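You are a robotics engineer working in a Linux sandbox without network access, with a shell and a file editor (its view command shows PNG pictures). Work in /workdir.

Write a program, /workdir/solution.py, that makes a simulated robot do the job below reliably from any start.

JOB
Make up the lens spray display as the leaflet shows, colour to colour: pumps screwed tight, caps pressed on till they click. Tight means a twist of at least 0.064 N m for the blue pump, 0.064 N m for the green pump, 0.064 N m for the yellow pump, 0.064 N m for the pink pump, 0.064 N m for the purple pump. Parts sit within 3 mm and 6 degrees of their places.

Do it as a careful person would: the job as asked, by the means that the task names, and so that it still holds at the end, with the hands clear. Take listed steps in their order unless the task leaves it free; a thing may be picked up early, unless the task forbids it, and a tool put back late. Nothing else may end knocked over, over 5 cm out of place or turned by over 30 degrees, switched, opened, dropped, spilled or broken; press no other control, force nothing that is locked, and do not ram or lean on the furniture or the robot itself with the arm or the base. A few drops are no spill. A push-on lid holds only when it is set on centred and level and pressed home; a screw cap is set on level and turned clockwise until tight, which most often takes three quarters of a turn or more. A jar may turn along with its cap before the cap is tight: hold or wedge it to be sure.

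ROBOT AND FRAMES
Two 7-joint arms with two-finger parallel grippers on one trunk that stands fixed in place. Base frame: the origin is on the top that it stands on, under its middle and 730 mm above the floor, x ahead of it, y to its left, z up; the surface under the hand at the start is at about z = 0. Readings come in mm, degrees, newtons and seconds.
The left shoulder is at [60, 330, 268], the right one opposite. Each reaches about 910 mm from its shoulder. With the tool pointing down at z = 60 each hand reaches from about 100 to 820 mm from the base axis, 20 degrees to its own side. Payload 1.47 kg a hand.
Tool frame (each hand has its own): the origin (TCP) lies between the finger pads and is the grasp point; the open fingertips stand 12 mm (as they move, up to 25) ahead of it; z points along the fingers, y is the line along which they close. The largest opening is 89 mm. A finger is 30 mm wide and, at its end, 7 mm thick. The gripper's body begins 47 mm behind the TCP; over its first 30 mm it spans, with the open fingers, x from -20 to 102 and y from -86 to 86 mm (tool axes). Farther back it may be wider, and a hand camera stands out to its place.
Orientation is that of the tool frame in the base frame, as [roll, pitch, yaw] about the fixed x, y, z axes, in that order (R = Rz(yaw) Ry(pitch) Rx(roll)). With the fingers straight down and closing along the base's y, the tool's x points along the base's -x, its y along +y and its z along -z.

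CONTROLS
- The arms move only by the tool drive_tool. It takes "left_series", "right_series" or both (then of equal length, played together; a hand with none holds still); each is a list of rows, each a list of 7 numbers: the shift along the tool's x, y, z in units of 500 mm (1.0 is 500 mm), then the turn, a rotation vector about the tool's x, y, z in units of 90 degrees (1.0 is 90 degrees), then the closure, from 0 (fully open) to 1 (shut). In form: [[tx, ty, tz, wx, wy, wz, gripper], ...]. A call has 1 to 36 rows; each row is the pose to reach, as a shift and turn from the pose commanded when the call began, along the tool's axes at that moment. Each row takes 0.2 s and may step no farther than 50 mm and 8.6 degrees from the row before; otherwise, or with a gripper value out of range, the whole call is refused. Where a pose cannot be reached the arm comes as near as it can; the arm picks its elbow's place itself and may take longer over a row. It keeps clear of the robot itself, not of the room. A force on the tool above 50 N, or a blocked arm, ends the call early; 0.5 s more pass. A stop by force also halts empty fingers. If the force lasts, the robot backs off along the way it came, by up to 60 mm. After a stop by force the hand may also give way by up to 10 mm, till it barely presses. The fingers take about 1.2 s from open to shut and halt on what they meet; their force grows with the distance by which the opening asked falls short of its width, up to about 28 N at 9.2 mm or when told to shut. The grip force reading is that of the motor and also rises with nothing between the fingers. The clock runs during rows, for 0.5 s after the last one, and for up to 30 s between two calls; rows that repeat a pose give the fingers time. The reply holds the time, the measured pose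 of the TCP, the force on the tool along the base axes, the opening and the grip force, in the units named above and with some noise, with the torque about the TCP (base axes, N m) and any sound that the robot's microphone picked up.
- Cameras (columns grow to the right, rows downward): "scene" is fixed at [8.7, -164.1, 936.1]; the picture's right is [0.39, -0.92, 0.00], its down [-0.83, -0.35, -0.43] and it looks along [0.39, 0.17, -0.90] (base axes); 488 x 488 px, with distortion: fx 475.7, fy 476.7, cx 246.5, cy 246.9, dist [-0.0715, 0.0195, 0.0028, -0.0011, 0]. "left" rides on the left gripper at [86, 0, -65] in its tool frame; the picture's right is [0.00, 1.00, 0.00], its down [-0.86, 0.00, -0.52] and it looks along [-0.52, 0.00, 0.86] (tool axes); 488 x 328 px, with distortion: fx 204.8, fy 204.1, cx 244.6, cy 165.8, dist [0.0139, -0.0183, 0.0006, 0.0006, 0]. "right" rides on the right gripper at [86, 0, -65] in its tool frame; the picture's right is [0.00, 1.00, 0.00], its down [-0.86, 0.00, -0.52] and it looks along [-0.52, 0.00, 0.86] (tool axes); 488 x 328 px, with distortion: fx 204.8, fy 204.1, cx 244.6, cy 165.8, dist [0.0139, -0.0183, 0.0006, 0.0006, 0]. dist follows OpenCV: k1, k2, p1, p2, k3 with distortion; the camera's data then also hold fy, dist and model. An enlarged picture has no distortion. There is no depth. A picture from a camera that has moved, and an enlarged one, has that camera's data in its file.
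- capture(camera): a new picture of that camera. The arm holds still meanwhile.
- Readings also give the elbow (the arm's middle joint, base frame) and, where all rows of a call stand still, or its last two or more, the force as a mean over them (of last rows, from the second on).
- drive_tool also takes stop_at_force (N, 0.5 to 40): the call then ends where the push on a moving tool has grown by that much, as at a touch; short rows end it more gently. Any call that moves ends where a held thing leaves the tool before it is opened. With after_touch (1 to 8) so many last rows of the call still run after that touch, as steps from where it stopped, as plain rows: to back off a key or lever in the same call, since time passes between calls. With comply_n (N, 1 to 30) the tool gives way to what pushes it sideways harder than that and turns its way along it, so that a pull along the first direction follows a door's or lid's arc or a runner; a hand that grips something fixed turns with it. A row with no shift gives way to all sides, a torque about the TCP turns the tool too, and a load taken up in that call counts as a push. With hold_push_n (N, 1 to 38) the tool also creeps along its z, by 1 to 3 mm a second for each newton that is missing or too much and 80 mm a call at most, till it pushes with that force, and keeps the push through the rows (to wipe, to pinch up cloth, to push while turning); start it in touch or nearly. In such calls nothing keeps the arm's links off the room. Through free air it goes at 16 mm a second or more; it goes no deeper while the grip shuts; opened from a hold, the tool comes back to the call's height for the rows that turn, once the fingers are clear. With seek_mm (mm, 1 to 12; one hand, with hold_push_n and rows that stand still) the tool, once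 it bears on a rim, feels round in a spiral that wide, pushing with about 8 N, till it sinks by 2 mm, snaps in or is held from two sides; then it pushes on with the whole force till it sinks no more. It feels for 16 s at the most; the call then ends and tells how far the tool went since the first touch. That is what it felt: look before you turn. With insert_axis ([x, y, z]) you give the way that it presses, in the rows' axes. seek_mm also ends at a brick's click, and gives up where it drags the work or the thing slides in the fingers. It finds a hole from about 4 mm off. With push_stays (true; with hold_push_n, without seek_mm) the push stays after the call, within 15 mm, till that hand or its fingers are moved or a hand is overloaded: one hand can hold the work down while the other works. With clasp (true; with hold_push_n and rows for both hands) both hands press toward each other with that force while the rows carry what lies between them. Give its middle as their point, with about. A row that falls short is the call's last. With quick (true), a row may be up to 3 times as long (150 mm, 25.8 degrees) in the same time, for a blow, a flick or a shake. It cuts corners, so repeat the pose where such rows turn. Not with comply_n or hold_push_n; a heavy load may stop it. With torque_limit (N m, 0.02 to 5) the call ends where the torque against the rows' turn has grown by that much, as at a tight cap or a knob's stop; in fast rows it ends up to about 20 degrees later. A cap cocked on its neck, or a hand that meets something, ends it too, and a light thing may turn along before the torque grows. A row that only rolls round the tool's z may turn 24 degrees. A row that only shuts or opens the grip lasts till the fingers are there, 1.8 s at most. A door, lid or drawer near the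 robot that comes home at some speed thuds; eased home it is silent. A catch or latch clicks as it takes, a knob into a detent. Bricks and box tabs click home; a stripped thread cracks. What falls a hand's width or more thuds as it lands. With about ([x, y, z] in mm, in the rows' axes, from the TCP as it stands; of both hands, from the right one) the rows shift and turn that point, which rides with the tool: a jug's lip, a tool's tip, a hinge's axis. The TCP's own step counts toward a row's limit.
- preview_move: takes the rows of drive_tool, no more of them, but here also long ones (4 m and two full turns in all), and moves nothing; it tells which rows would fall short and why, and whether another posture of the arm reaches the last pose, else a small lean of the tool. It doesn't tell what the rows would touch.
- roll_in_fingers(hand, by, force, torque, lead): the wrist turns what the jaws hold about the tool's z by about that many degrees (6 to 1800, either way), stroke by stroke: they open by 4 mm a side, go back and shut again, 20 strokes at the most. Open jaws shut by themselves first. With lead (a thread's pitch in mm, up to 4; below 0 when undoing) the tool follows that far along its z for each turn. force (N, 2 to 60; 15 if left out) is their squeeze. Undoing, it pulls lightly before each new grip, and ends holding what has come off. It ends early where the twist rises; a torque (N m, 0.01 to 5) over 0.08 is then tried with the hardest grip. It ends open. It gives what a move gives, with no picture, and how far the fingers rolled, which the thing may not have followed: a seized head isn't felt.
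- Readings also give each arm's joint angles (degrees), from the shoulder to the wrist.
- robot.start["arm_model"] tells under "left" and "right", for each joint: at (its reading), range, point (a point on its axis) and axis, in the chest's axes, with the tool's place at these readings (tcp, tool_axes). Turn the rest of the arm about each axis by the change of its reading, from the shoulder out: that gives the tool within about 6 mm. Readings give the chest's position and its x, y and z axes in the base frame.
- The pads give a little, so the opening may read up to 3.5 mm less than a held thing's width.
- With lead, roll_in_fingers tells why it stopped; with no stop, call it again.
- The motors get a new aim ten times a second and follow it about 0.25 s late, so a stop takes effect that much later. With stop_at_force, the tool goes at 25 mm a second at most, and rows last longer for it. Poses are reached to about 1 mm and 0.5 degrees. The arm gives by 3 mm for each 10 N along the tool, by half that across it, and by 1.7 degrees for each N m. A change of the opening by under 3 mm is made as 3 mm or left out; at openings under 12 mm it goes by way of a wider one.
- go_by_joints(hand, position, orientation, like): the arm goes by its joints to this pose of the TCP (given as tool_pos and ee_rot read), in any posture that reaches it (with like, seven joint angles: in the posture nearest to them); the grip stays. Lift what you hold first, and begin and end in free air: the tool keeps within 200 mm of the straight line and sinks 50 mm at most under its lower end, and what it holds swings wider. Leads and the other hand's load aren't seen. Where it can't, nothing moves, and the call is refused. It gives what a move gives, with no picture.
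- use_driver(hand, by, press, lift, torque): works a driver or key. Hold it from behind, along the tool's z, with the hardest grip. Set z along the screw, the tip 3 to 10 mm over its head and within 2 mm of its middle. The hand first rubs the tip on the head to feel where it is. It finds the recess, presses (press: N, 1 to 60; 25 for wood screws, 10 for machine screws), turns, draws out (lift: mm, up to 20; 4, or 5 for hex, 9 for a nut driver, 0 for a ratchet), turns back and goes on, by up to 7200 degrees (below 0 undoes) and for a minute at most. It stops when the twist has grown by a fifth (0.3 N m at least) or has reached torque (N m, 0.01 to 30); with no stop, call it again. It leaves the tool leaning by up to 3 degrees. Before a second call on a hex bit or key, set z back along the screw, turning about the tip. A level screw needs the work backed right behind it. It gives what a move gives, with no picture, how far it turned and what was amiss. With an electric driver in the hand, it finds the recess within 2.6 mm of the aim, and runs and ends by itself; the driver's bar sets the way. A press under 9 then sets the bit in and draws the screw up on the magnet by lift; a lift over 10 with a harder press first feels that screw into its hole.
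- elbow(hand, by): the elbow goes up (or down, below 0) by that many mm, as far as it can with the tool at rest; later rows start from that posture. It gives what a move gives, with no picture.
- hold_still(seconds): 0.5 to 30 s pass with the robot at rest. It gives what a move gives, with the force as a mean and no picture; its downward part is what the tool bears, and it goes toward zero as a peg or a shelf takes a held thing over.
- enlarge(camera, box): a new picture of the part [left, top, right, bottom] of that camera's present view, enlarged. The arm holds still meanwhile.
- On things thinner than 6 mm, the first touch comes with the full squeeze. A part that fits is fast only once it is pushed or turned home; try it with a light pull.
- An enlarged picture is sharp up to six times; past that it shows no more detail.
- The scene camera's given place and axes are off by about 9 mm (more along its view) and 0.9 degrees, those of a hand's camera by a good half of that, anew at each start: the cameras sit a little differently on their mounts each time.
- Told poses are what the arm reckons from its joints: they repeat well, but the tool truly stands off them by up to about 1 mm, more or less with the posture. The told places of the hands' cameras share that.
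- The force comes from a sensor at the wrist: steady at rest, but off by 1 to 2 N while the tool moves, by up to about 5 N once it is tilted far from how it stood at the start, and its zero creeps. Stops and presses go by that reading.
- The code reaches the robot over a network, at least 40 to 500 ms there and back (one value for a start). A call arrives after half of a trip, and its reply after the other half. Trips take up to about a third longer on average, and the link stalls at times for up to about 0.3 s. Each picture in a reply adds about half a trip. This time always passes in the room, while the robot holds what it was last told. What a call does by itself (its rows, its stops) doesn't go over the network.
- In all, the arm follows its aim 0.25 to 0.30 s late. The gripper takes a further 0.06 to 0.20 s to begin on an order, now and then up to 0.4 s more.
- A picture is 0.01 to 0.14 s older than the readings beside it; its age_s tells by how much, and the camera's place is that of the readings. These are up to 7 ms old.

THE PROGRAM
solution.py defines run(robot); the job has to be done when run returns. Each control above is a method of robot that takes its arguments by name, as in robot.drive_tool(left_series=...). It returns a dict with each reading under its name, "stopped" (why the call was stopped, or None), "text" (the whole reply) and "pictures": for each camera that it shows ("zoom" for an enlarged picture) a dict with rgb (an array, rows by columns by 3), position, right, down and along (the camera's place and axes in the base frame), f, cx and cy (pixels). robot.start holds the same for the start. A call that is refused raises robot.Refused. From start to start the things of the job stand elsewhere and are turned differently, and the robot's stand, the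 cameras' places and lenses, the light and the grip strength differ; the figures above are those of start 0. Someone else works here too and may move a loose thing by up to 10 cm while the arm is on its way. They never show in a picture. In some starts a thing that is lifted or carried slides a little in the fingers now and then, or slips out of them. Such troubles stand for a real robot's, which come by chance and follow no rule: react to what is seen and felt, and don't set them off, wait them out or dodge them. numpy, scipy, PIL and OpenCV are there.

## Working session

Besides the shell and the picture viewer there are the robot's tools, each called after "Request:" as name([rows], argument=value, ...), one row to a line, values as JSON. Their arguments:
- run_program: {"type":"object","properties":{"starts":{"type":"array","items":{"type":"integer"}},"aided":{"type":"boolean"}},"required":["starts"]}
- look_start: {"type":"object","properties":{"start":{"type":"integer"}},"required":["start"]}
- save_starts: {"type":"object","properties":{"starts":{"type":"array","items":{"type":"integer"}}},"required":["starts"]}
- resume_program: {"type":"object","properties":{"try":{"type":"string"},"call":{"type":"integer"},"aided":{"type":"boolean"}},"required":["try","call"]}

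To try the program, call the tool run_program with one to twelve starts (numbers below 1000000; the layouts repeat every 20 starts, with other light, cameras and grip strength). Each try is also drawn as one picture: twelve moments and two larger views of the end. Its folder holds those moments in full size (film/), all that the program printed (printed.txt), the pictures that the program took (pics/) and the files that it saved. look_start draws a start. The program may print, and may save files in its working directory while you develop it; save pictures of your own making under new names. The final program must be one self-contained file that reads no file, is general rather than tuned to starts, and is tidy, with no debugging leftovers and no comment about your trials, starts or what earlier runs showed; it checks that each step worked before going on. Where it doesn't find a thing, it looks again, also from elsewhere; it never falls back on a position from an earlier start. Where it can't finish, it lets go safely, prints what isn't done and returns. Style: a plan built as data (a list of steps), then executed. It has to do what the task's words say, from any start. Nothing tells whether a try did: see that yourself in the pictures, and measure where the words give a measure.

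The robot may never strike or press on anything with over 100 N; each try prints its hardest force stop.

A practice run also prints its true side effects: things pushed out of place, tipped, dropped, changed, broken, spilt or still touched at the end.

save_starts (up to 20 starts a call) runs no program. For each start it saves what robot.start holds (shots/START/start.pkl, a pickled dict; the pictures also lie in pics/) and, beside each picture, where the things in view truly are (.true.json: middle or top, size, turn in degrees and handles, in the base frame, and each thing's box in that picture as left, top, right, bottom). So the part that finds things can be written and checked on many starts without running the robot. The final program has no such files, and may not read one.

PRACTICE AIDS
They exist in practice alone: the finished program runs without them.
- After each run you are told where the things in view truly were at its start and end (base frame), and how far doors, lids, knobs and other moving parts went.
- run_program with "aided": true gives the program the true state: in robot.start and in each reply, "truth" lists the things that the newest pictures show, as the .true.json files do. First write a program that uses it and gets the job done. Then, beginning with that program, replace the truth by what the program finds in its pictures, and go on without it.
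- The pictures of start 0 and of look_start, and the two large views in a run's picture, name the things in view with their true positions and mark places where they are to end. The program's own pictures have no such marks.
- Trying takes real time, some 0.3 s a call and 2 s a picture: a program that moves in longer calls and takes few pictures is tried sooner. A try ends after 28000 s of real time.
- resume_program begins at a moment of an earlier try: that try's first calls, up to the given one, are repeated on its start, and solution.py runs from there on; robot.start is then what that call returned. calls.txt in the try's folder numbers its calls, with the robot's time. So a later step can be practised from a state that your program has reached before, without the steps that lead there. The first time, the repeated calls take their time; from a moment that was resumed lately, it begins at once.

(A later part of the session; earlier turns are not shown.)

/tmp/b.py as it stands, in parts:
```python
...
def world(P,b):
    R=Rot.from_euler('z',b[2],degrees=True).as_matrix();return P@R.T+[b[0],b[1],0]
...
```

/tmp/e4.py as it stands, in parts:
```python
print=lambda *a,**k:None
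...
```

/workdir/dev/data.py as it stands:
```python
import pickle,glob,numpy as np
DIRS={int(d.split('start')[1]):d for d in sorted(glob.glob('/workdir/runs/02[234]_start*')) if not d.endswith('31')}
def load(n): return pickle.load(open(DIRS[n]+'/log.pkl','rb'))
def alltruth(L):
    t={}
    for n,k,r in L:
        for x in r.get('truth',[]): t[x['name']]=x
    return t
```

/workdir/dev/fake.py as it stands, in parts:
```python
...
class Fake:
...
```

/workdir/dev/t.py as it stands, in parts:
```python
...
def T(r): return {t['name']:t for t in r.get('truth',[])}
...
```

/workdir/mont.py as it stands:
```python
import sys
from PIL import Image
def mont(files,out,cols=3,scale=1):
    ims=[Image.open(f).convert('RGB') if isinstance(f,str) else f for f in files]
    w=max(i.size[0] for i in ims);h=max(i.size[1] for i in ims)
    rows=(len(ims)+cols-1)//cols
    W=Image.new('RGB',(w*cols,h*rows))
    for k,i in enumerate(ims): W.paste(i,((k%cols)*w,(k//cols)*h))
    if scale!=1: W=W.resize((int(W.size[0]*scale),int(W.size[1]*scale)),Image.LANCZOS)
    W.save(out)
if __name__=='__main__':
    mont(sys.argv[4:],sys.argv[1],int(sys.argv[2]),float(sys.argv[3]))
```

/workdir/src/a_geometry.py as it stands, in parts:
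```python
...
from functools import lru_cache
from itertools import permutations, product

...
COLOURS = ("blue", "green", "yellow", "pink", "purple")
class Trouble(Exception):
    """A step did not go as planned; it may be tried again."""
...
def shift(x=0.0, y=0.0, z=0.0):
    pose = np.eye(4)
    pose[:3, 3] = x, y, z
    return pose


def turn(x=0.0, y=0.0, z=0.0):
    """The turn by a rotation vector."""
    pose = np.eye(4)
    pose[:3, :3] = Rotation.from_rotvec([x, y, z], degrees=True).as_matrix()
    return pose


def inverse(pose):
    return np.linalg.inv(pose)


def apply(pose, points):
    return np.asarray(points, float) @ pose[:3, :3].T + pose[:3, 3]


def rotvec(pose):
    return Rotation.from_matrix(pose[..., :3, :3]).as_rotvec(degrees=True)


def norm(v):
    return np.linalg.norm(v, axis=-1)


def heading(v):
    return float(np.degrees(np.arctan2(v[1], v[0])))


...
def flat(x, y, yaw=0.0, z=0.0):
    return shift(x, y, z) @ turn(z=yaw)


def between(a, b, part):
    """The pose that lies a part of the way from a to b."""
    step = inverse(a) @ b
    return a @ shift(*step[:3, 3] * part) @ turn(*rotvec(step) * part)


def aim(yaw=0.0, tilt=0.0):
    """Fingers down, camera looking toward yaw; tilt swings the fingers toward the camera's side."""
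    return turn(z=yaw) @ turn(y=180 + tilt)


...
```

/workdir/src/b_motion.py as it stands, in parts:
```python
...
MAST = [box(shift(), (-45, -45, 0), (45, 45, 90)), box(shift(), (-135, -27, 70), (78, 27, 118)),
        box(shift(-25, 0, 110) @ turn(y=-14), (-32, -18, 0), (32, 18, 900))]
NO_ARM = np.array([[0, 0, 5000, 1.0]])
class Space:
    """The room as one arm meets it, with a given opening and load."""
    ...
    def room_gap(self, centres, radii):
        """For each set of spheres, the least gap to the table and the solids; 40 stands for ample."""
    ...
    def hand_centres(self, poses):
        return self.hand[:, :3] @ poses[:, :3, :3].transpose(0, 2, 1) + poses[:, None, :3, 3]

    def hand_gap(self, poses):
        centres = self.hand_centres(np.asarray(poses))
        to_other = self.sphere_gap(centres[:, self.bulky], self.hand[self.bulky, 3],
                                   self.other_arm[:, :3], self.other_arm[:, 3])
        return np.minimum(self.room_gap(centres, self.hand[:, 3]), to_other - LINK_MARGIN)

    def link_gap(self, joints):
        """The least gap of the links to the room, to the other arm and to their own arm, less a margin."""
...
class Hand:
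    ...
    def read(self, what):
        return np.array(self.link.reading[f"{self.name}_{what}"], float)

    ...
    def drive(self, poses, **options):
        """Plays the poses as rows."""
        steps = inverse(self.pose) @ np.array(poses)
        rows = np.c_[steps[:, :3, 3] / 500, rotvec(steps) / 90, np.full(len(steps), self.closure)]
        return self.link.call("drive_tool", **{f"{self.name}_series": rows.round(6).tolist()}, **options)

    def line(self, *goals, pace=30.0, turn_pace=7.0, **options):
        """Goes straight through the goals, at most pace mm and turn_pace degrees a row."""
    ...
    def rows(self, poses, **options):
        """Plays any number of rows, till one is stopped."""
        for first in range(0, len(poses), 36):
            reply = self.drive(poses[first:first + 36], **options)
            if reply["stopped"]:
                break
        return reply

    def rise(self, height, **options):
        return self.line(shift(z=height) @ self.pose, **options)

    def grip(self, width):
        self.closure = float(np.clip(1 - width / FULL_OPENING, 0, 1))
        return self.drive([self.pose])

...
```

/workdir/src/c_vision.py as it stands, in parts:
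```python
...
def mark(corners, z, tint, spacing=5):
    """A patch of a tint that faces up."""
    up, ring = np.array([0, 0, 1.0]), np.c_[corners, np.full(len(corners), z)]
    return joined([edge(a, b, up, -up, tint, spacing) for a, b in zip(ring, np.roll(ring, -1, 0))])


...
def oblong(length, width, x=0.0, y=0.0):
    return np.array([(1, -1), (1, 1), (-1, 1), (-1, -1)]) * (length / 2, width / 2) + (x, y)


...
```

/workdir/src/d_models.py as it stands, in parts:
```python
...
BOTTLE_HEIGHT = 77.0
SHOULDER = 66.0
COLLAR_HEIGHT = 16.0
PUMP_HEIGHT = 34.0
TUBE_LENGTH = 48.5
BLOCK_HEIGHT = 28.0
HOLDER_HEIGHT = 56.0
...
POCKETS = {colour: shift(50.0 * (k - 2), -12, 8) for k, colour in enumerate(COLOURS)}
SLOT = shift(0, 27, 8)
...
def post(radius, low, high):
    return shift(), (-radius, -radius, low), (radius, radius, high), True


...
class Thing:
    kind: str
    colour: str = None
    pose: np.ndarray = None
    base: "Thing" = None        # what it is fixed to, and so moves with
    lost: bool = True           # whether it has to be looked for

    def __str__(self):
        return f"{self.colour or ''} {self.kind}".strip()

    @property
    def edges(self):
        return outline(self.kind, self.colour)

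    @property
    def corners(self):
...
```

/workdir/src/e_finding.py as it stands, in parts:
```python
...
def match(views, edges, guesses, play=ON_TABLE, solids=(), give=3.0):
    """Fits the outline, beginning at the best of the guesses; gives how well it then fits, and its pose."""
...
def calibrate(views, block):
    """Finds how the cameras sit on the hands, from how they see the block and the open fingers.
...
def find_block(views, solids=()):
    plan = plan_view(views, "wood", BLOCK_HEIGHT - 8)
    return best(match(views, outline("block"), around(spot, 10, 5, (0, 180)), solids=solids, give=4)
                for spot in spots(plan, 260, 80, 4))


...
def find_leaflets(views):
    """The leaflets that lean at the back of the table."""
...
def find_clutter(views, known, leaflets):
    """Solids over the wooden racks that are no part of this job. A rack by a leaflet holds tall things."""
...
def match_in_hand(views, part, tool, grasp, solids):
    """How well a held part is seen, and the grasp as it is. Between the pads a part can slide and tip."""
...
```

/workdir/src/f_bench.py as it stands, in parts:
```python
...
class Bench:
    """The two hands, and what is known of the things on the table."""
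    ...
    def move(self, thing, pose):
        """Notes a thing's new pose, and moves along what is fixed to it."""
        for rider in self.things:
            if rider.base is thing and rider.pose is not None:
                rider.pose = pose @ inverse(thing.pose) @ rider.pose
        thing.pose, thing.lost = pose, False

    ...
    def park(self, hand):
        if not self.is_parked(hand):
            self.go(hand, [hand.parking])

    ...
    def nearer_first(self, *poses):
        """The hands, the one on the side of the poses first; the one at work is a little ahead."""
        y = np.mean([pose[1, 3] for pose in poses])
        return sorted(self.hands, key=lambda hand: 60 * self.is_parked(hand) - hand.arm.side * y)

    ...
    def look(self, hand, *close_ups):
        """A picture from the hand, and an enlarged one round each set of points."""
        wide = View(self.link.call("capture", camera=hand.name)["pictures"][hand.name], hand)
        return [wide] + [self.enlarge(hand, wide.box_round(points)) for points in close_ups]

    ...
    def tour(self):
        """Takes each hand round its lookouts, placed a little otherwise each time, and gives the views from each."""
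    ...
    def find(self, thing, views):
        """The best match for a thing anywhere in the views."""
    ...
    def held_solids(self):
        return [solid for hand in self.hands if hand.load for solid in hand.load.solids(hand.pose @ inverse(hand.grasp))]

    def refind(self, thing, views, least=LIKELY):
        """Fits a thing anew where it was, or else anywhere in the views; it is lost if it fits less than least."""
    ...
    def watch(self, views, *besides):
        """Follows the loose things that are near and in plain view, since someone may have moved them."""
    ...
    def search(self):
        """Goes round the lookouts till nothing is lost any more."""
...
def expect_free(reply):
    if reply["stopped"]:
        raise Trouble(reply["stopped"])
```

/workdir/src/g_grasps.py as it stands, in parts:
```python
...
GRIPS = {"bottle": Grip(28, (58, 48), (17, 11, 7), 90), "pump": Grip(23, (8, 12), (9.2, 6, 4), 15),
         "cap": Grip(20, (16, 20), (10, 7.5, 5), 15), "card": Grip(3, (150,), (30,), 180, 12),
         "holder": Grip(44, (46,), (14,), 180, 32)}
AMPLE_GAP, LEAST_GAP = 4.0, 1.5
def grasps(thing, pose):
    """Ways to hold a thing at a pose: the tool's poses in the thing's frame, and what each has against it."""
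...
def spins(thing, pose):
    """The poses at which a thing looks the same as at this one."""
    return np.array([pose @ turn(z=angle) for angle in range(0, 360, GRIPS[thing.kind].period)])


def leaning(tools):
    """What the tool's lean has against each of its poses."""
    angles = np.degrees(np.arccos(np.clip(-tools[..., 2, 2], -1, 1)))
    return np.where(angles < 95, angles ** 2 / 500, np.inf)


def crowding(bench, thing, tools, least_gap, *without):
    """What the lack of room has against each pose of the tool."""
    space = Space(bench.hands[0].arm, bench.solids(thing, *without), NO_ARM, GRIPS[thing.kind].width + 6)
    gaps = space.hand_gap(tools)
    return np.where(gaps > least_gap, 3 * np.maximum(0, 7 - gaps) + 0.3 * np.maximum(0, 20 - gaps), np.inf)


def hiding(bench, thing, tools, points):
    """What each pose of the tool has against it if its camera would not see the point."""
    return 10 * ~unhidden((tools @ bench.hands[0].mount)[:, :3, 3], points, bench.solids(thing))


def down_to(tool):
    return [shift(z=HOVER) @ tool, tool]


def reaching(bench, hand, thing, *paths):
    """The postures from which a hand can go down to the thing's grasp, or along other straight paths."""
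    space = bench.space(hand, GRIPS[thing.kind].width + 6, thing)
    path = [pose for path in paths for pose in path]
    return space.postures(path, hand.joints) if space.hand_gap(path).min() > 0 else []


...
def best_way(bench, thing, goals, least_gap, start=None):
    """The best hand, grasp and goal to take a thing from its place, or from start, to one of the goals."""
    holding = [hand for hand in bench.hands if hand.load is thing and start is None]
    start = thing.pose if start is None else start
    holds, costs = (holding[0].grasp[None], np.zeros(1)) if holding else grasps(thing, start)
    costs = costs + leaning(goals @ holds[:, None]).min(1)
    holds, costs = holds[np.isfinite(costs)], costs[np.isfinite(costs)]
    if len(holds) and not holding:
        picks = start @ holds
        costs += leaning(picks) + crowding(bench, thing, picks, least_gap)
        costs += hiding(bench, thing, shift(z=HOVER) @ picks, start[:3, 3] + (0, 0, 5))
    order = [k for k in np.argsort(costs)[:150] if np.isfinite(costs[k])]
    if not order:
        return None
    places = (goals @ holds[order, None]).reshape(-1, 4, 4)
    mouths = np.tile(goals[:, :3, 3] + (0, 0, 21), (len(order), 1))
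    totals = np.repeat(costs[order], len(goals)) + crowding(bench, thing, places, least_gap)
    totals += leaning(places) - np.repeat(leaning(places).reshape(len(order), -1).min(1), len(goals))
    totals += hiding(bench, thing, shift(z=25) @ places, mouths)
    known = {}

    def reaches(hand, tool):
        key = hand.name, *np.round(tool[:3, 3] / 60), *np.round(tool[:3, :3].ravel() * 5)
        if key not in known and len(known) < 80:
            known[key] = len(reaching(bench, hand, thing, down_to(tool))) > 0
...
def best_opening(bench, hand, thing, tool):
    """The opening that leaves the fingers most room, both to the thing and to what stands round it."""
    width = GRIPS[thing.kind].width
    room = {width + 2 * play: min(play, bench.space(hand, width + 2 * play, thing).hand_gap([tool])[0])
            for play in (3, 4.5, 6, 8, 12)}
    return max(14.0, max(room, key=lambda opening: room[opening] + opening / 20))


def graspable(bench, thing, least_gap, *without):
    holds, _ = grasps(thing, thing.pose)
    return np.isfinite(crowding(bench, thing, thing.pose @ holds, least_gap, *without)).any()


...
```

```bash
cd /workdir; python3 - <<'EOF'
s=open('src/g_grasps.py').read()
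s=s[:s.index('def graspable(')]
s=s.replace('''def crowding(bench, thing, tools, least_gap, *without):
    """What the lack of room has against each pose of the tool."""
    space = Space(bench.hands[0].arm, bench.solids(thing, *without), NO_ARM, GRIPS[thing.kind].width + 6)
    gaps = space.hand_gap(tools)
''','''def crowding(solids, thing, tools, least_gap):
    """What the lack of room has against each pose of the tool at a thing."""
    gaps = Space(None, solids, NO_ARM, GRIPS[thing.kind].width + 6).hand_gap(tools)
''')
s=s.replace('crowding(bench, thing, picks, least_gap)','crowding(bench.solids(thing), thing, picks, least_gap)')
s=s.replace('crowding(bench, thing, places, least_gap)','crowding(bench.solids(thing), thing, places, least_gap)')
s=s.replace('''        costs += hiding(bench, thing, shift(z=HOVER) @ picks, start[:3, 3] + (0, 0, 5))
''','''        costs += hiding(bench, thing, shift(z=HOVER) @ picks, start[:3, 3] + (0, 0, 5))
        for failed in thing.failed:
            costs += 25 * (norm(rotvec(inverse(failed) @ picks)) < 18)
''')
s+='''def pick_costs(solids, part, least_gap):
    """The tool's poses at which a part could be taken, best first, and what each has against it."""
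    holds, costs = grasps(part, part.pose)
    picks = part.pose @ holds
    costs += leaning(picks) + np.minimum(leaning(holds), 30) + crowding(solids, part, picks, least_gap)
    order = np.argsort(costs)[:np.isfinite(costs).sum()]
    return picks[order], costs[order]


def resting_places(bench, part):
    """Poses at which a part could rest on the open table; those with most room round them come first."""
    free = np.ones((len(TABLE_Y), len(TABLE_X)), np.uint8)
    for pose, half, _ in bench.solids(part):
        corners = apply(pose, list(product(*zip(-half, half))))[:, :2] - (TABLE_X[0], TABLE_Y[0])
        cv2.fillConvexPoly(free, cv2.convexHull((corners / GRID).round().astype(np.int32)), 0)
    x, y = np.meshgrid(TABLE_X, TABLE_Y)
    room = cv2.distanceTransform(free, cv2.DIST_L2, 5) * GRID * ((x > 160) & (x < 500) & (abs(y) < 310))
    merit = np.minimum(room, 80) - np.hypot(x - 280, y) / 25
    for _ in range(5):
        k = merit.argmax()
        merit[np.hypot(x - x.flat[k], y - y.flat[k]) < 70] = -np.inf
        for stance in STANCES[part.kind]:
            lying = stance.rest[2, 2] < 0.5
            if stance.rest[2, 3] < BLOCK_HEIGHT and room.flat[k] > (46 if lying else 32):
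                for yaw in (180, 225, 135, 270, 90)[:5 if lying else 1]:
                    yield flat(x.flat[k], y.flat[k], yaw) @ shift(12 * (part.kind == "pump")) @ stance.rest


def slides(bench):
    """The poses to which the holder can be slid without touching anything."""
    holder, space = bench.holder, Space(None, bench.solids(bench.holder), NO_ARM, 0)
    rim = mark(oblong(270, 44), 12, "wood").point
    moves = np.array([flat(x, y, yaw) for x, y, yaw in
                      product(range(-160, 161, 20), range(-80, 81, 8), (0, -6, 6, -14, 14))])
    travel = norm(apply_all(moves, rim) - rim).max(1)
    first_gap = space.room_gap(apply(holder.pose, rim)[None], np.zeros(len(rim)))[0]
    for part in (1, 0.5, 0.15, 0.75, 0.3):
        poses = holder.pose @ np.array([between(shift(), move, part) for move in moves])
        gaps = space.room_gap(apply_all(poses, rim), np.zeros(len(rim)))
        clear = gaps > np.minimum(6, first_gap - 0.7 + 0.08 * part * travel)
        moves, travel = moves[clear], travel[clear]
    return holder.pose @ moves, travel
'''
open('src/g_grasps.py','w').write(s)
s=open('src/a_geometry.py').read()
s=s.replace('''def rotvec(pose):''','''def apply_all(poses, points):
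    return points @ poses[:, :3, :3].transpose(0, 2, 1) + poses[:, None, :3, 3]


def rotvec(pose):''')
open('src/a_geometry.py','w').write(s)
s=open('src/b_motion.py').read()
s=s.replace("        return self.hand[:, :3] @ poses[:, :3, :3].transpose(0, 2, 1) + poses[:, None, :3, 3]\n","        return apply_all(poses, self.hand[:, :3])\n")
open('src/b_motion.py','w').write(s)
s=open('src/d_models.py').read()
s=s.replace('''    lost: bool = True           # whether it has to be looked for
''','''    lost: bool = True           # whether it has to be looked for
    failed: tuple = ()          # the tool's poses at which taking it went wrong
''')
open('src/d_models.py','w').write(s)
EOF
cat > src/h_handling.py <<'EOF'


# ---------------------------------------------------------------- taking and putting down

def take(bench, way, thing, *onward):
    """Goes over a thing, looks where it is now, and shuts the fingers on it."""
    hand, planned = way.hand, thing.pose @ way.grasp
    hand.grip(best_opening(bench, hand, thing, planned))
    bench.travel(hand, reaching(bench, hand, thing, down_to(planned), onward))
    views = bench.look(hand, apply(thing.pose, thing.corners))
    bench.refind(thing, views)
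    bench.watch(views, thing)
    tool = thing.pose @ way.grasp
    if thing.lost or differ(planned, tool, 10, 10):
        raise Trouble(f"the {thing} is not where it was")
    if bench.space(hand, hand.width, thing).hand_gap([tool])[0] < 0.5:
        raise Trouble(f"there is less room round the {thing} than it seemed")
    if hand.line(*down_to(tool), stop_at_force=5)["stopped"]:
        if hand.pose[2, 3] > tool[2, 3] + 2.5:
            thing.failed += (tool,)
            raise Trouble(f"the hand met something on its way down to the {thing}")
        hand.rise(1.5)
    error, opening = inverse(tool) @ hand.pose, hand.width
    hand.grip(0)
    if not fills(thing, hand):
        thing.failed += (tool,)
        hand.grip(opening)
        raise Trouble(f"the fingers did not shut on the {thing} as they should")
    hand.load, hand.grasp = thing, way.grasp @ shift(error[0, 3], 0, error[2, 3])


def differ(a, b, mm, degrees):
    step = inverse(a) @ b
    return norm(step[:3, 3]) > mm or norm(rotvec(step)) > degrees


def fills(thing, hand):
    """Whether the fingers stand as they do when they hold this thing."""
    width = GRIPS[thing.kind].width
    return max(1.2, width - 4) < hand.width < width + 2.5


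def lift(bench, way, thing):
    take(bench, way, thing)
    bench.stand.base = bench.stand.base if thing is not bench.card else None
    expect_free(way.hand.rise(HOVER + 20 * (thing is bench.card)))
    if not fills(thing, way.hand):
        raise Trouble(f"the {thing} did not come along")


def bring(bench, hand, goals):
    """Carries the load to where it hangs over the best of the goals, and gives that goal."""
    part = hand.load
    way = best_way(bench, part, goals, AMPLE_GAP) or best_way(bench, part, goals, LEAST_GAP)
    if way is None:
        raise Trouble(f"the {part} cannot be put there as it is held")
    bench.travel(hand, reaching(bench, hand, part, down_to(way.goal @ hand.grasp)))
    return way.goal


def check_grasp(bench, hand, views):
    """Makes sure that the load is still there, and notes how it has slid."""
    part = hand.load
    if not fills(part, hand):
        raise Trouble(f"the {part} has left the fingers")
    if part is not bench.card:
        score, grasp = match_in_hand(views, part, hand.pose, hand.grasp, bench.solids())
        if score > LIKELY:
            hand.grasp = grasp


def let_go(bench, hand, pose):
    """Opens the fingers on a load that has come to rest at a pose, and draws the hand back."""
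    thing = hand.load
    hand.grip(best_opening(bench, hand, thing, hand.pose))
    bench.move(thing, pose)
    hand.load, thing.failed = None, ()
    expect_free(hand.rise(HOVER))


def put_down(bench, hand, goals):
    """Sets the load down at one of the goals."""
    part, goal = hand.load, bring(bench, hand, goals)
    views = bench.look(hand)
    check_grasp(bench, hand, views)
    bench.watch(views)
    end = goal @ hand.grasp
    expect_free(hand.line(shift(z=HOVER) @ end, shift(z=15) @ end, stop_at_force=5))
    hand.line(shift(z=-2) @ end, pace=2, stop_at_force=2.5)
    if hand.pose[2, 3] > end[2, 3] + 6:
        raise Trouble(f"the {part} met something before it was down")
    let_go(bench, hand, goal)


def lay_aside(bench, part, least_gap, onward=None):
    """Moves a part to an open place, one from which it can go on to the onward goals; tells whether it could."""
    if not len(pick_costs(bench.solids(part), part, least_gap)[0]):
        return False
    for place in islice(resting_places(bench, part), 14):
        goals = spins(part, place)
        way = best_way(bench, part, goals, least_gap)
        if way and (onward is None or part.pose[2, 2] < -0.7 or best_way(bench, part, onward, least_gap, place)):
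            lift(bench, way, part)
            put_down(bench, way.hand, goals)
            return True
    return False


def slide_holder(bench, goal):
    """Slides the pump holder over the table; tells whether a hand could."""
    holder = bench.holder
    way = best_way(bench, holder, goal[None], LEAST_GAP)
    if way is None or not len(reaching(bench, way.hand, holder, down_to(holder.pose @ way.grasp), [goal @ way.grasp])):
        return False
    hand = way.hand
    take(bench, way, holder, goal @ way.grasp)
    hand.rise(2.5)
    hand.line(shift(z=2.5) @ goal @ hand.grasp, pace=5, turn_pace=1.5, stop_at_force=7)
    hand.rise(-3)
    pose = hand.pose @ inverse(hand.grasp)
    let_go(bench, hand, flat(*pose[:2, 3], heading(pose[:, 0])))
    views = bench.look(hand)
    bench.refind(holder, views)
    bench.watch(views, holder)
    return True


def make_room(bench, part, least_gap):
    """Moves the holder or a loose part that keeps the fingers from a part; tells whether it did."""
    holder = bench.holder
    picks, costs = (values[:60] for values in pick_costs(bench.solids(part, holder), part, least_gap))
    carries = any(other.pose[2, 3] > HOLDER_HEIGHT - 5 for other in bench.parts.values() if not (other.base or other.lost))
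    if len(picks) and not carries and np.isinf(crowding(holder.solids(), part, picks, least_gap)).any():
        poses, travel = slides(bench)
        totals = travel / 12 + [(costs + crowding(holder.solids(pose), part, picks, least_gap)).min() for pose in poses]
        for k in np.argsort(totals)[:4]:
            if np.isfinite(totals[k]) and travel[k] and slide_holder(bench, poses[k]):
                return True
    loose = [other for other in bench.parts.values() if not (other is part or other.base or other.lost)]
    for other in sorted(loose, key=lambda other: norm(other.pose[:3, 3] - part.pose[:3, 3]))[:2]:
        if len(pick_costs(bench.solids(part, other), part, least_gap)[0]) and lay_aside(bench, other, least_gap):
            return True
    return False


def fetch(bench, part, goals, insist):
    """Takes up a part so that it can go to one of the goals, and gives the hand. If it is hard to get at,
    that is put off, unless insist is set: then it is first laid elsewhere, or room is made."""
    for least_gap in (AMPLE_GAP, LEAST_GAP):
        for _ in range(3):
            if way := best_way(bench, part, goals, least_gap):
                lift(bench, way, part)
                return way.hand
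            if not insist:
                raise Trouble(f"the {part} is hard to get at")
            if part is bench.card or not (lay_aside(bench, part, least_gap, goals) or make_room(bench, part, least_gap)):
                break
    raise Trouble(f"no hand can get at the {part}")


# ---------------------------------------------------------------- fitting parts to the display

@dataclass
class Seat:
    """How high over its pocket's floor a kind of part is let go, and how far it has gone in by then."""
    height: float
    depth: float


SEATS = {"bottle": Seat(0, 20), "pump": Seat(BOTTLE_HEIGHT, TUBE_LENGTH), "card": Seat(0, 20),
         "cap": Seat(SHOULDER + COLLAR_HEIGHT, PUMP_HEIGHT - COLLAR_HEIGHT)}


def seat_of(part):
    """Where a part is let go, in the block's frame."""
    return POCKETS.get(part.colour, SLOT) @ shift(z=SEATS[part.kind].height)


def sight_block(bench, views):
    """The block's pose as the hand that took the views has to take it, the arm's own small errors included."""
    block = bench.block
    bench.refind(block, views)
    if block.lost:
        raise Trouble("the block is not where it was")
    return fit(views, block.edges, block.pose, (2, 2, 0.7, 0.15, 0.15, 1), (2.5, 1.5, 1),
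               bench.solids(block) + bench.held_solids())


def hang_over_seat(bench, hand):
    """Carries the load over its seat, wherever the block is by now; gives its goal in the block's frame."""
    for _ in range(3):
        before = bench.block.pose
        goal = inverse(before) @ bring(bench, hand, spins(hand.load, before @ seat_of(hand.load)))
        views = bench.look(hand)
        check_grasp(bench, hand, views)
        sight_block(bench, views)
        bench.watch(views, bench.block)
        if not differ(before, bench.block.pose, 10, 5):
            return goal
    raise Trouble("the block does not stay in its place")


def insert(bench, hand):
    """Lowers the load into its seat, feeling for the opening where it meets the rim; gives what was heard."""
    part, depth = hand.load, SEATS[hand.load.kind].depth
    goal = hang_over_seat(bench, hand)
    for _ in range(3):
        over = shift(z=depth + 7) @ bench.block.pose @ goal
        above = shift(z=max(0, hand.pose[2, 3] - (over @ hand.grasp)[2, 3])) @ over
        expect_free(hand.line(above @ hand.grasp, over @ hand.grasp, stop_at_force=5))
        views = bench.look(hand, np.vstack([apply(over, part.corners), apply(shift(z=-22) @ over, part.corners)]))
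        check_grasp(bench, hand, views)
        end = sight_block(bench, views) @ goal @ hand.grasp
        heard = hand.line(shift(z=depth + 4) @ end, shift(z=-2) @ end, pace=2.5, stop_at_force=3)["text"]
        if hand.pose[2, 3] > end[2, 3] + 4.5:
            heard += hand.drive([hand.pose] * 3, hold_push_n=5, seek_mm=3, insert_axis=(-hand.pose[2, :3]).tolist())["text"]
            heard += hand.line(shift(z=end[2, 3] - 2 - hand.pose[2, 3]) @ hand.pose, pace=2.5, stop_at_force=3)["text"]
        if hand.pose[2, 3] < end[2, 3] + 4.5:
            return goal, heard
        hand.line(shift(z=end[2, 3] + depth + 15 - hand.pose[2, 3]) @ hand.pose, pace=10)
    raise Trouble(f"the {part} does not go into its place")


def offset_from(bench, views, part, place):
    """How well a part is seen at a place on the block, and how far over that place it is."""
    solids, pose = bench.solids(part), sight_block(bench, views) @ place
    guesses = [pose @ shift(z=z) for z in range(-2, 13, 2)]
    score, found = match(views, part.edges, guesses, (0.6, 0.6, 3, 1, 1, 1), solids, 1.5)
    return score, (inverse(pose) @ found)[2, 3]


def confirm(bench, hand, part):
    """Looks whether a part that was let go sits where it should."""
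    place = inverse(bench.block.pose) @ part.pose
    part.base = bench.block
    score, height = offset_from(bench, bench.look(hand, apply(part.pose, part.corners)), part, place)
    if score < UNLIKELY or abs(height) > 6:
        part.base, part.lost = None, True
        raise Trouble(f"the {part} does not sit in its place")
EOF
cat > src/i_steps.py <<'EOF'


# ---------------------------------------------------------------- the steps

TIGHT_TWIST = 0.11      # N m
SCREW_OPENING = 32.0
SCREW_HOLD = 29.5       # the TCP's height over the collar's foot


def survey(bench, *_):
    """Looks the table over with both hands, sets the cameras right and finds everything."""
    for hand in bench.hands:
        if hand.pose[2, 3] < 310:
            hand.rise(320 - hand.pose[2, 3])
    bench.park(bench.hands[1])
    views = [view for more in bench.tour() for view in more]
    score, pose = find_block(views)
    if score < LIKELY:
        raise Trouble("the block is not found")
    bench.move(bench.block, calibrate(views, pose))
    for thing in (bench.holder, bench.card):
        score, pose = bench.find(thing, views)
        if score < LIKELY:
            raise Trouble(f"the {thing} is not found")
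        thing.pose, thing.lost = pose, False
    bench.stand.pose = flat(*bench.card.pose[:2, 3], heading(bench.card.pose[:, 0]))
    leaflets = find_leaflets(views)
    if not leaflets:
        raise Trouble("the leaflet is not found")
    bench.fixtures = MAST + [solid for pose in leaflets for solid in Thing("leaflet").solids(pose)]
    bench.fixtures = bench.fixtures + find_clutter(views, bench.solids(), leaflets)
    bench.holder_home = bench.holder.pose
    for part in bench.parts.values():
        bench.refind(part, views)


def clear_round_block(bench, *_):
    """Lays aside the parts that the fingers can get at now, but could not once the display stands."""
    seated = [solid for part in bench.parts.values() for solid in part.solids(bench.block.pose @ seat_of(part))]
    bottles = [bench.parts["bottle", colour] for colour in COLOURS]
    for part in bench.parts.values():
        if part.kind != "bottle" and not part.lost and norm(part.pose[:3, 3] - bench.block.pose[:3, 3]) < 220:
            others = bench.solids(bench.holder, *bench.parts.values())
            if not len(pick_costs(others + seated, part, AMPLE_GAP)[0]):
                lay_aside(bench, part, AMPLE_GAP)


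def place(bench, part, insist):
    """Fetches a part and lowers it into its seat; gives the hand, which still holds it, its pose and what was heard."""
    hand = fetch(bench, part, spins(part, bench.block.pose @ seat_of(part)), insist)
    goal, heard = insert(bench, hand)
    return hand, bench.block.pose @ goal, heard


def seat_bottle(bench, colour, insist):
    bottle = bench.parts["bottle", colour]
    hand, pose, _ = place(bench, bottle, insist)
    let_go(bench, hand, pose)
    confirm(bench, hand, bottle)


def fit_pump(bench, colour, insist):
    pump = bench.parts["pump", colour]
    if not bench.parts["bottle", colour].base:
        raise Trouble("its bottle is not in its pocket")
    if not pump.base:
        hand, pose, _ = place(bench, pump, insist)
        let_go(bench, hand, pose)
        pump.base = bench.block
    screw(bench, pump)


def screwing_stroke(bench, pump):
    """A hand, its posture over the pump and the turn that it has room for from there."""
    low = bench.block.pose @ POCKETS[pump.colour] @ shift(z=SHOULDER + SCREW_HOLD)
    options = []
    for hand in bench.nearer_first(low):
        space, arm = bench.space(hand, SCREW_OPENING, pump), hand.arm
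        clockwise = np.sign(arm.axes[6] @ arm.tool_upright[:3, 2])
        for posture in [p for yaw in (0, 180) for p in space.postures(down_to(low @ aim(yaw)), hand.joints)[:1]]:
            postures = np.tile(posture, (65, 1))
            postures[:, 6] = clockwise * np.arange(-160, 161, 5)
            free = (space.hand_gap(shift(z=-HOVER) @ arm.tool(postures)) > 3) & (space.link_gap(postures) > 0)
            runs = np.flatnonzero(np.diff(np.r_[0, free, 0])).reshape(-1, 2)
            options += [(5.0 * (end - first - 1), hand, postures[first]) for first, end in runs]
        if max([angle for angle, *_ in options], default=0) >= 120:
            break
    angle, hand, posture = max(options, key=lambda option: option[0], default=(0, None, None))
    if angle < 30:
        raise Trouble(f"there is no room to turn the {pump}")
    return hand, posture, angle


def roll(hand, angle, pace, **options):
    count = int(np.ceil(abs(angle) / pace))
    return hand.rows([hand.pose @ turn(z=angle * k / count) for k in range(1, count + 1)], **options)


def screw(bench, pump):
    """Turns a pump that stands on its bottle clockwise till it is down and tight."""
    hand, posture, stroke = screwing_stroke(bench, pump)
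    hand.grip(SCREW_OPENING)
    bench.travel(hand, [posture])
    yaw = heading(hand.pose[:, 0]) + 180
    views = bench.look(hand, apply(pump.pose, bench.parts["bottle", pump.colour].corners - (0, 0, 45)))
    home = POCKETS[pump.colour] @ shift(z=SHOULDER)
    score, height = offset_from(bench, views, pump, home)
    if score < UNLIKELY:
        pump.base, pump.lost = None, True
        raise Trouble(f"the {pump} is not on its bottle")
    foot = (sight_block(bench, views) @ home)[:3, 3]
    for _ in range(int(1400 / stroke) + 2):
        start = shift(*foot + (0, 0, height + SCREW_HOLD)) @ aim(yaw)
        over = shift(z=max(0, hand.pose[2, 3] - start[2, 3])) @ start
        expect_free(hand.line(over, start, stop_at_force=5))
        hand.grip(0)
        level, before = hand.pose[2, 3], hand.read("joint angles")[6]
        reply = roll(hand, stroke, 12, hold_push_n=4, torque_limit=TIGHT_TWIST) if fills(pump, hand) else None
        height -= level - hand.pose[2, 3]
        twist_held = abs(hand.read("moment")[2])
        hand.grip(SCREW_OPENING)
        if reply is None or reply["stopped"]:
            break
        roll(hand, -stroke, 24)
    expect_free(hand.rise(HOVER))
    if reply is None or "torque" not in (reply["stopped"] or ""):
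        raise Trouble(f"the {pump} does not come tight")
    score, height = offset_from(bench, bench.look(hand, apply(pump.pose, pump.corners)), pump, home)
    if height > 2.5:
        raise Trouble(f"the {pump} binds before it is down")
    pump.pose = bench.block.pose @ home
    bench.tight.add(pump)


def press_cap(bench, colour, insist):
    cap = bench.parts["cap", colour]
    if bench.parts["pump", colour] not in bench.tight:
        raise Trouble("its pump is not screwed on")
    hand, pose, heard = place(bench, cap, insist)
    for _ in range(2):
        if "snap" not in heard:
            heard += hand.rise(-7, pace=1, stop_at_force=max(3.0, 13 - hand.push))["text"]
    let_go(bench, hand, pose)
    confirm(bench, hand, cap)
    if "snap" not in heard:
        raise Trouble(f"the {cap} did not click")


def put_holder_back(bench, *_):
    if differ(bench.holder_home, bench.holder.pose, 5, 3) and not slide_holder(bench, bench.holder_home):
        raise Trouble("no hand can get at the holder")


def slot_card(bench, _, insist):
    hand, pose, _ = place(bench, bench.card, insist)
    let_go(bench, hand, pose)
    bench.card.base = bench.block


def withdraw(bench, *_):
    for hand in bench.hands:
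        bench.park(hand)
EOF
cat > src/j_plan.py <<'EOF'


# ---------------------------------------------------------------- the plan

MOST_TRIES = 6


@dataclass
class Step:
    """Steps of one stage may be done in any order."""
    stage: int
    action: object
    colour: str = None
    tries: int = 0
    trouble: str = "it was not tried"

    def __str__(self):
        return f"{self.action.__name__.replace('_', ' ')} {self.colour or ''}".strip()


def make_plan():
    return [Step(1, survey),
            Step(2, clear_round_block),
            *[Step(3, seat_bottle, colour) for colour in COLOURS],
            *[Step(4, fit_pump, colour) for colour in COLOURS],
            *[Step(5, press_cap, colour) for colour in COLOURS],
            Step(6, put_holder_back),
            Step(7, slot_card),
            Step(8, withdraw)]


def recover(bench):
    """After a trouble: gets the hands up and empty."""
    for hand in bench.hands:
        part = hand.load
        if part and not fills(part, hand):
            hand.load, part.pose, part.lost = None, None, True
        if hand.pose[2, 3] < 135 + 100 * (part is bench.card):
            hand.rise(HOVER)
        if hand.load:
            goals = [pose for place in islice(resting_places(bench, part), 6) for pose in spins(part, place)]
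            put_down(bench, hand, np.array(goals))


def execute(bench, plan):
    """Does the steps stage by stage; one that meets trouble goes to the end of its stage. Gives those not done."""
    pending, undone = list(plan), []
    while pending:
        step = min(pending, key=lambda step: (step.stage, step.tries))
        step.tries += 1
        try:
            if step.tries > 1 or any(hand.load for hand in bench.hands):
                recover(bench)
            if step.stage > 1 and any(thing.lost for thing in bench.things):
                bench.search()
            step.action(bench, step.colour, step.tries > 1)
            pending.remove(step)
        except Trouble as trouble:
            step.trouble = str(trouble)
            if step.tries == MOST_TRIES:
                pending.remove(step)
                undone.append(step)
    return undone


def run(robot):
    bench = Bench(robot)
    undone = execute(bench, make_plan())
    for step in undone:
        print(f"Not done: {step}, since {step.trouble}.")
    if not undone:
        print("The display is made up.")
EOF
sed -i 's/from itertools import permutations, product/from itertools import islice, product/' src/a_geometry.py
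cat src/[a-z]_*.py > /tmp/s.py; python3 -c "exec(open('/tmp/s.py').read())"; wc -l /tmp/s.py
```

```text
1893 /tmp/s.py
```

```bash
cd /workdir; wc -l src/*.py; cat > dev/dry.py <<'EOF'
"""planner dry run on the surveyed layouts: kinematic fake robot, no pictures"""
exec(open('/workdir/dev/off.py').read())
from fake import Fake
import copy
WORLD=pickle.load(open('/workdir/dev/world.pkl','rb'))
V='-v' in sys.argv
def dry(n,world=None):
    th,cl=world or WORLD[n];st=copy.deepcopy({k:v for k,v in load(n)[0][2].items() if k!='pictures'});F=Fake(globals(),st);state={'turn':0,'w':0};notes=[]
    d0=F.drive_tool
    def drive(**k):
        h='left' if 'left_series' in k else 'right';F.r['stopped']=None;F.r['text']='heard: snap'
        if 'torque_limit' in k:
            state['turn']+=k[h+'_series'][-1][5]*90
        if 'hold_push_n' in k and 'torque_limit' in k and state['turn']>750: F.r['stopped']='torque';state['turn']=0
        d0(**k)
        F.r[h+'_gripper_width']=max(F.r[h+'_gripper_width'],state['w']);r=dict(F.r);F.r['stopped']=None;return r
    F.drive_tool=drive
    B=Bench(F);g=globals()
    def survey_(b,*_):
        for hand in b.hands:
            if hand.pose[2,3]<310: hand.rise(320-hand.pose[2,3])
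            hand.mount=shift(86,0,-65)
        b.park(b.hands[1]);list(b.tour())
        b.fixtures=MAST+[(*s[:2],False) for s in cl]
        for k,c,p in th:
            if k=='leaflet': b.fixtures=b.fixtures+Thing(k).solids(p)
            else:
                t=b.parts.get((k,c)) or getattr(b,k);t.pose,t.lost=p,False
        b.holder_home=b.holder.pose
    Bench.look=lambda *a:[];Bench.enlarge=lambda *a:0;Bench.refind=lambda *a:1;Bench.watch=lambda *a:0
    g['check_grasp']=lambda *a:0;g['sight_block']=lambda b,v:b.block.pose;g['offset_from']=lambda *a:(1,0)
    def wrapf(name,pre=None,post=None):
        f=g.setdefault('_o_'+name,g[name])
        def w(*a,**k):
            pre and pre(*a);r=f(*a,**k);post and post(r,*a);return r
        w.__name__=name;g[name]=w
    def lam(T): return round(float(np.degrees(np.arccos(np.clip(-T[2,2],-1,1)))))
    def pre_take(b,way,t,*o):
        state['w']=GRIPS[t.kind].width;P=t.pose@way.grasp;Q=way.goal@way.grasp
        gap=lambda T:round(float(b.space(way.hand,state['w']+6,t).hand_gap([T])[0]),1)
        if V or gap(P)<4 or gap(Q)<4 or lam(Q)>65 or (t.kind!='pump' and lam(P)>30): notes.append(f'{t}:{way.hand.name[0]} {lam(P)}/{lam(Q)} g{gap(P)}/{gap(Q)}')
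    wrapf('take',pre_take)
    wrapf('lay_aside',None,lambda r,b,p,*a:r and notes.append(f'ASIDE {p}'))
    wrapf('slide_holder',lambda b,goal:notes.append(f'SLIDE {(goal-b.holder.pose)[:2,3].round()}'))
    def post_stroke(r,b,p):
        state['w']=23
        if r[2]<200 or V: notes.append(f'stroke {p} {r[2]}')
    wrapf('screwing_stroke',None,post_stroke)
    plan=make_plan();plan[0].action=survey_
    for s in plan:
        def mk(f,s):
            def a(*x):
                try: f(*x)
                except Trouble as e: notes.append(f'!{s}: {e}');raise
            a.__name__=f.__name__;return a
        s.action=mk(s.action,s)
    t0=time.time();un=execute(B,plan)
    print(n,f'cpu {time.time()-t0:.0f} sim {F.r["t"]:.0f}','UNDONE '+str([f'{s}: {s.trouble}' for s in un]) if un else 'ok','|','; '.join(notes),flush=True)
if __name__=='__main__':
    for n in [int(a) for a in sys.argv[1:] if a.isdigit()] or WORLD: dry(n)
EOF
export OMP_NUM_THREADS=1 OPENBLAS_NUM_THREADS=1; timeout 500 python3 dev/dry.py -v 22
```

```text
  195 src/a_geometry.py
  290 src/b_motion.py
  282 src/c_vision.py
  124 src/d_models.py
  180 src/e_finding.py
  176 src/f_bench.py
  173 src/g_grasps.py
  239 src/h_handling.py
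  162 src/i_steps.py
   72 src/j_plan.py
 1893 total
22 cpu 14 sim 2661 UNDONE ['fit pump blue: the blue pump does not come tight', 'fit pump green: the green pump does not come tight', 'fit pump yellow: the yellow pump does not come tight', 'fit pump pink: the pink pump does not come tight', 'fit pump purple: the purple pump does not come tight', 'press cap blue: its pump is not screwed on', 'press cap green: its pump is not screwed on', 'press cap yellow: its pump is not screwed on', 'press cap pink: its pump is not screwed on', 'press cap purple: its pump is not screwed on'] | blue bottle:l 0/0 g32.8/21.4; green bottle:l 10/10 g40.0/19.3; yellow bottle:l 0/0 g40.0/20.9; pink bottle:l 10/10 g20.2/19.3; purple bottle:l 0/0 g36.2/20.9; blue pump:l 51/40 g24.5/6.9; stroke blue pump 320.0; !fit pump blue: the blue pump does not come tight; green pump:r 51/40 g18.4/6.9; stroke green pump 320.0; !fit pump green: the green pump does not come tight; yellow pump:r 11/80 g9.2/6.7; stroke yellow pump 320.0; !fit pump yellow: the yellow pump does not come tight; !fit pump pink: the pink pump is hard to get at; purple pump:r 12/80 g5.2/6.7; stroke purple pump 320.0; !fit pump purple: the purple pump does not come tight; stroke blue pump 320.0; !fit pump blue: the blue pump does not come tight; stroke green pump 320.0; !fit pump green: the green pump does not come tight; stroke yellow pump 320.0; !fit pump yellow: the yellow pump does not come tight; SLIDE [  8. -60.]; holder:r 0/0 g40.0/34.8; pink pump:r 11/80 g10.9/6.7; stroke pink pump 320.0; !fit pump pink: the pink pump does not come tight; stroke purple pump 320.0; !fit pump purple: the purple pump does not come tight; stroke blue pump 320.0; !fit pump blue: the blue pump does not come tight; stroke green pump 320.0; !fit pump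 green: the green pump does not come tight; stroke yellow pump 320.0; !fit pump yellow: the yellow pump does not come tight; stroke pink pump 320.0; !fit pump pink: the pink pump does not come tight; stroke purple pump 320.0; !fit pump purple: the purple pump does not come tight; stroke blue pump 320.0; !fit pump blue: the blue pump does not come tight; stroke green pump 320.0; !fit pump green: the green pump does not come tight; stroke yellow pump 320.0; !fit pump yellow: the yellow pump does not come tight; stroke pink pump 320.0; !fit pump pink: the pink pump does not come tight; stroke purple pump 320.0; !fit pump purple: the purple pump does not come tight; stroke blue pump 320.0; !fit pump blue: the blue pump does not come tight; stroke green pump 320.0; !fit pump green: the green pump does not come tight; stroke yellow pump 320.0; !fit pump yellow: the yellow pump does not come tight; stroke pink pump 320.0; !fit pump pink: the pink pump does not come tight; stroke purple pump 320.0; !fit pump purple: the purple pump does not come tight; stroke blue pump 320.0; !fit pump blue: the blue pump does not come tight; stroke green pump 320.0; !fit pump green: the green pump does not come tight; stroke yellow pump 320.0; !fit pump yellow: the yellow pump does not come tight; stroke pink pump 320.0; !fit pump pink: the pink pump does not come tight; stroke purple pump 320.0; !fit pump purple: the purple pump does not come tight; !press cap blue: its pump is not screwed on; !press cap green: its pump is not screwed on; !press cap yellow: its pump is not screwed on; !press cap pink: its pump is not screwed on; !press cap purple: its pump is not screwed on; !press cap blue: its pump is not screwed on; !press cap green: its pump is not screwed on; !press cap yellow: its pump is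 not screwed on; !press cap pink: its pump is not screwed on; !press cap purple: its pump is not screwed on; !press cap blue: its pump is not screwed on; !press cap green: its pump is not screwed on; !press cap yellow: its pump is not screwed on; !press cap pink: its pump is not screwed on; !press cap purple: its pump is not screwed on; !press cap blue: its pump is not screwed on; !press cap green: its pump is not screwed on; !press cap yellow: its pump is not screwed on; !press cap pink: its pump is not screwed on; !press cap purple: its pump is not screwed on; !press cap blue: its pump is not screwed on; !press cap green: its pump is not screwed on; !press cap yellow: its pump is not screwed on; !press cap pink: its pump is not screwed on; !press cap purple: its pump is not screwed on; !press cap blue: its pump is not screwed on; !press cap green: its pump is not screwed on; !press cap yellow: its pump is not screwed on; !press cap pink: its pump is not screwed on; !press cap purple: its pump is not screwed on; SLIDE [-8. 60.]; holder:r 0/0 g34.8/40.0; card:r 2/0 g40.0/23.0
```

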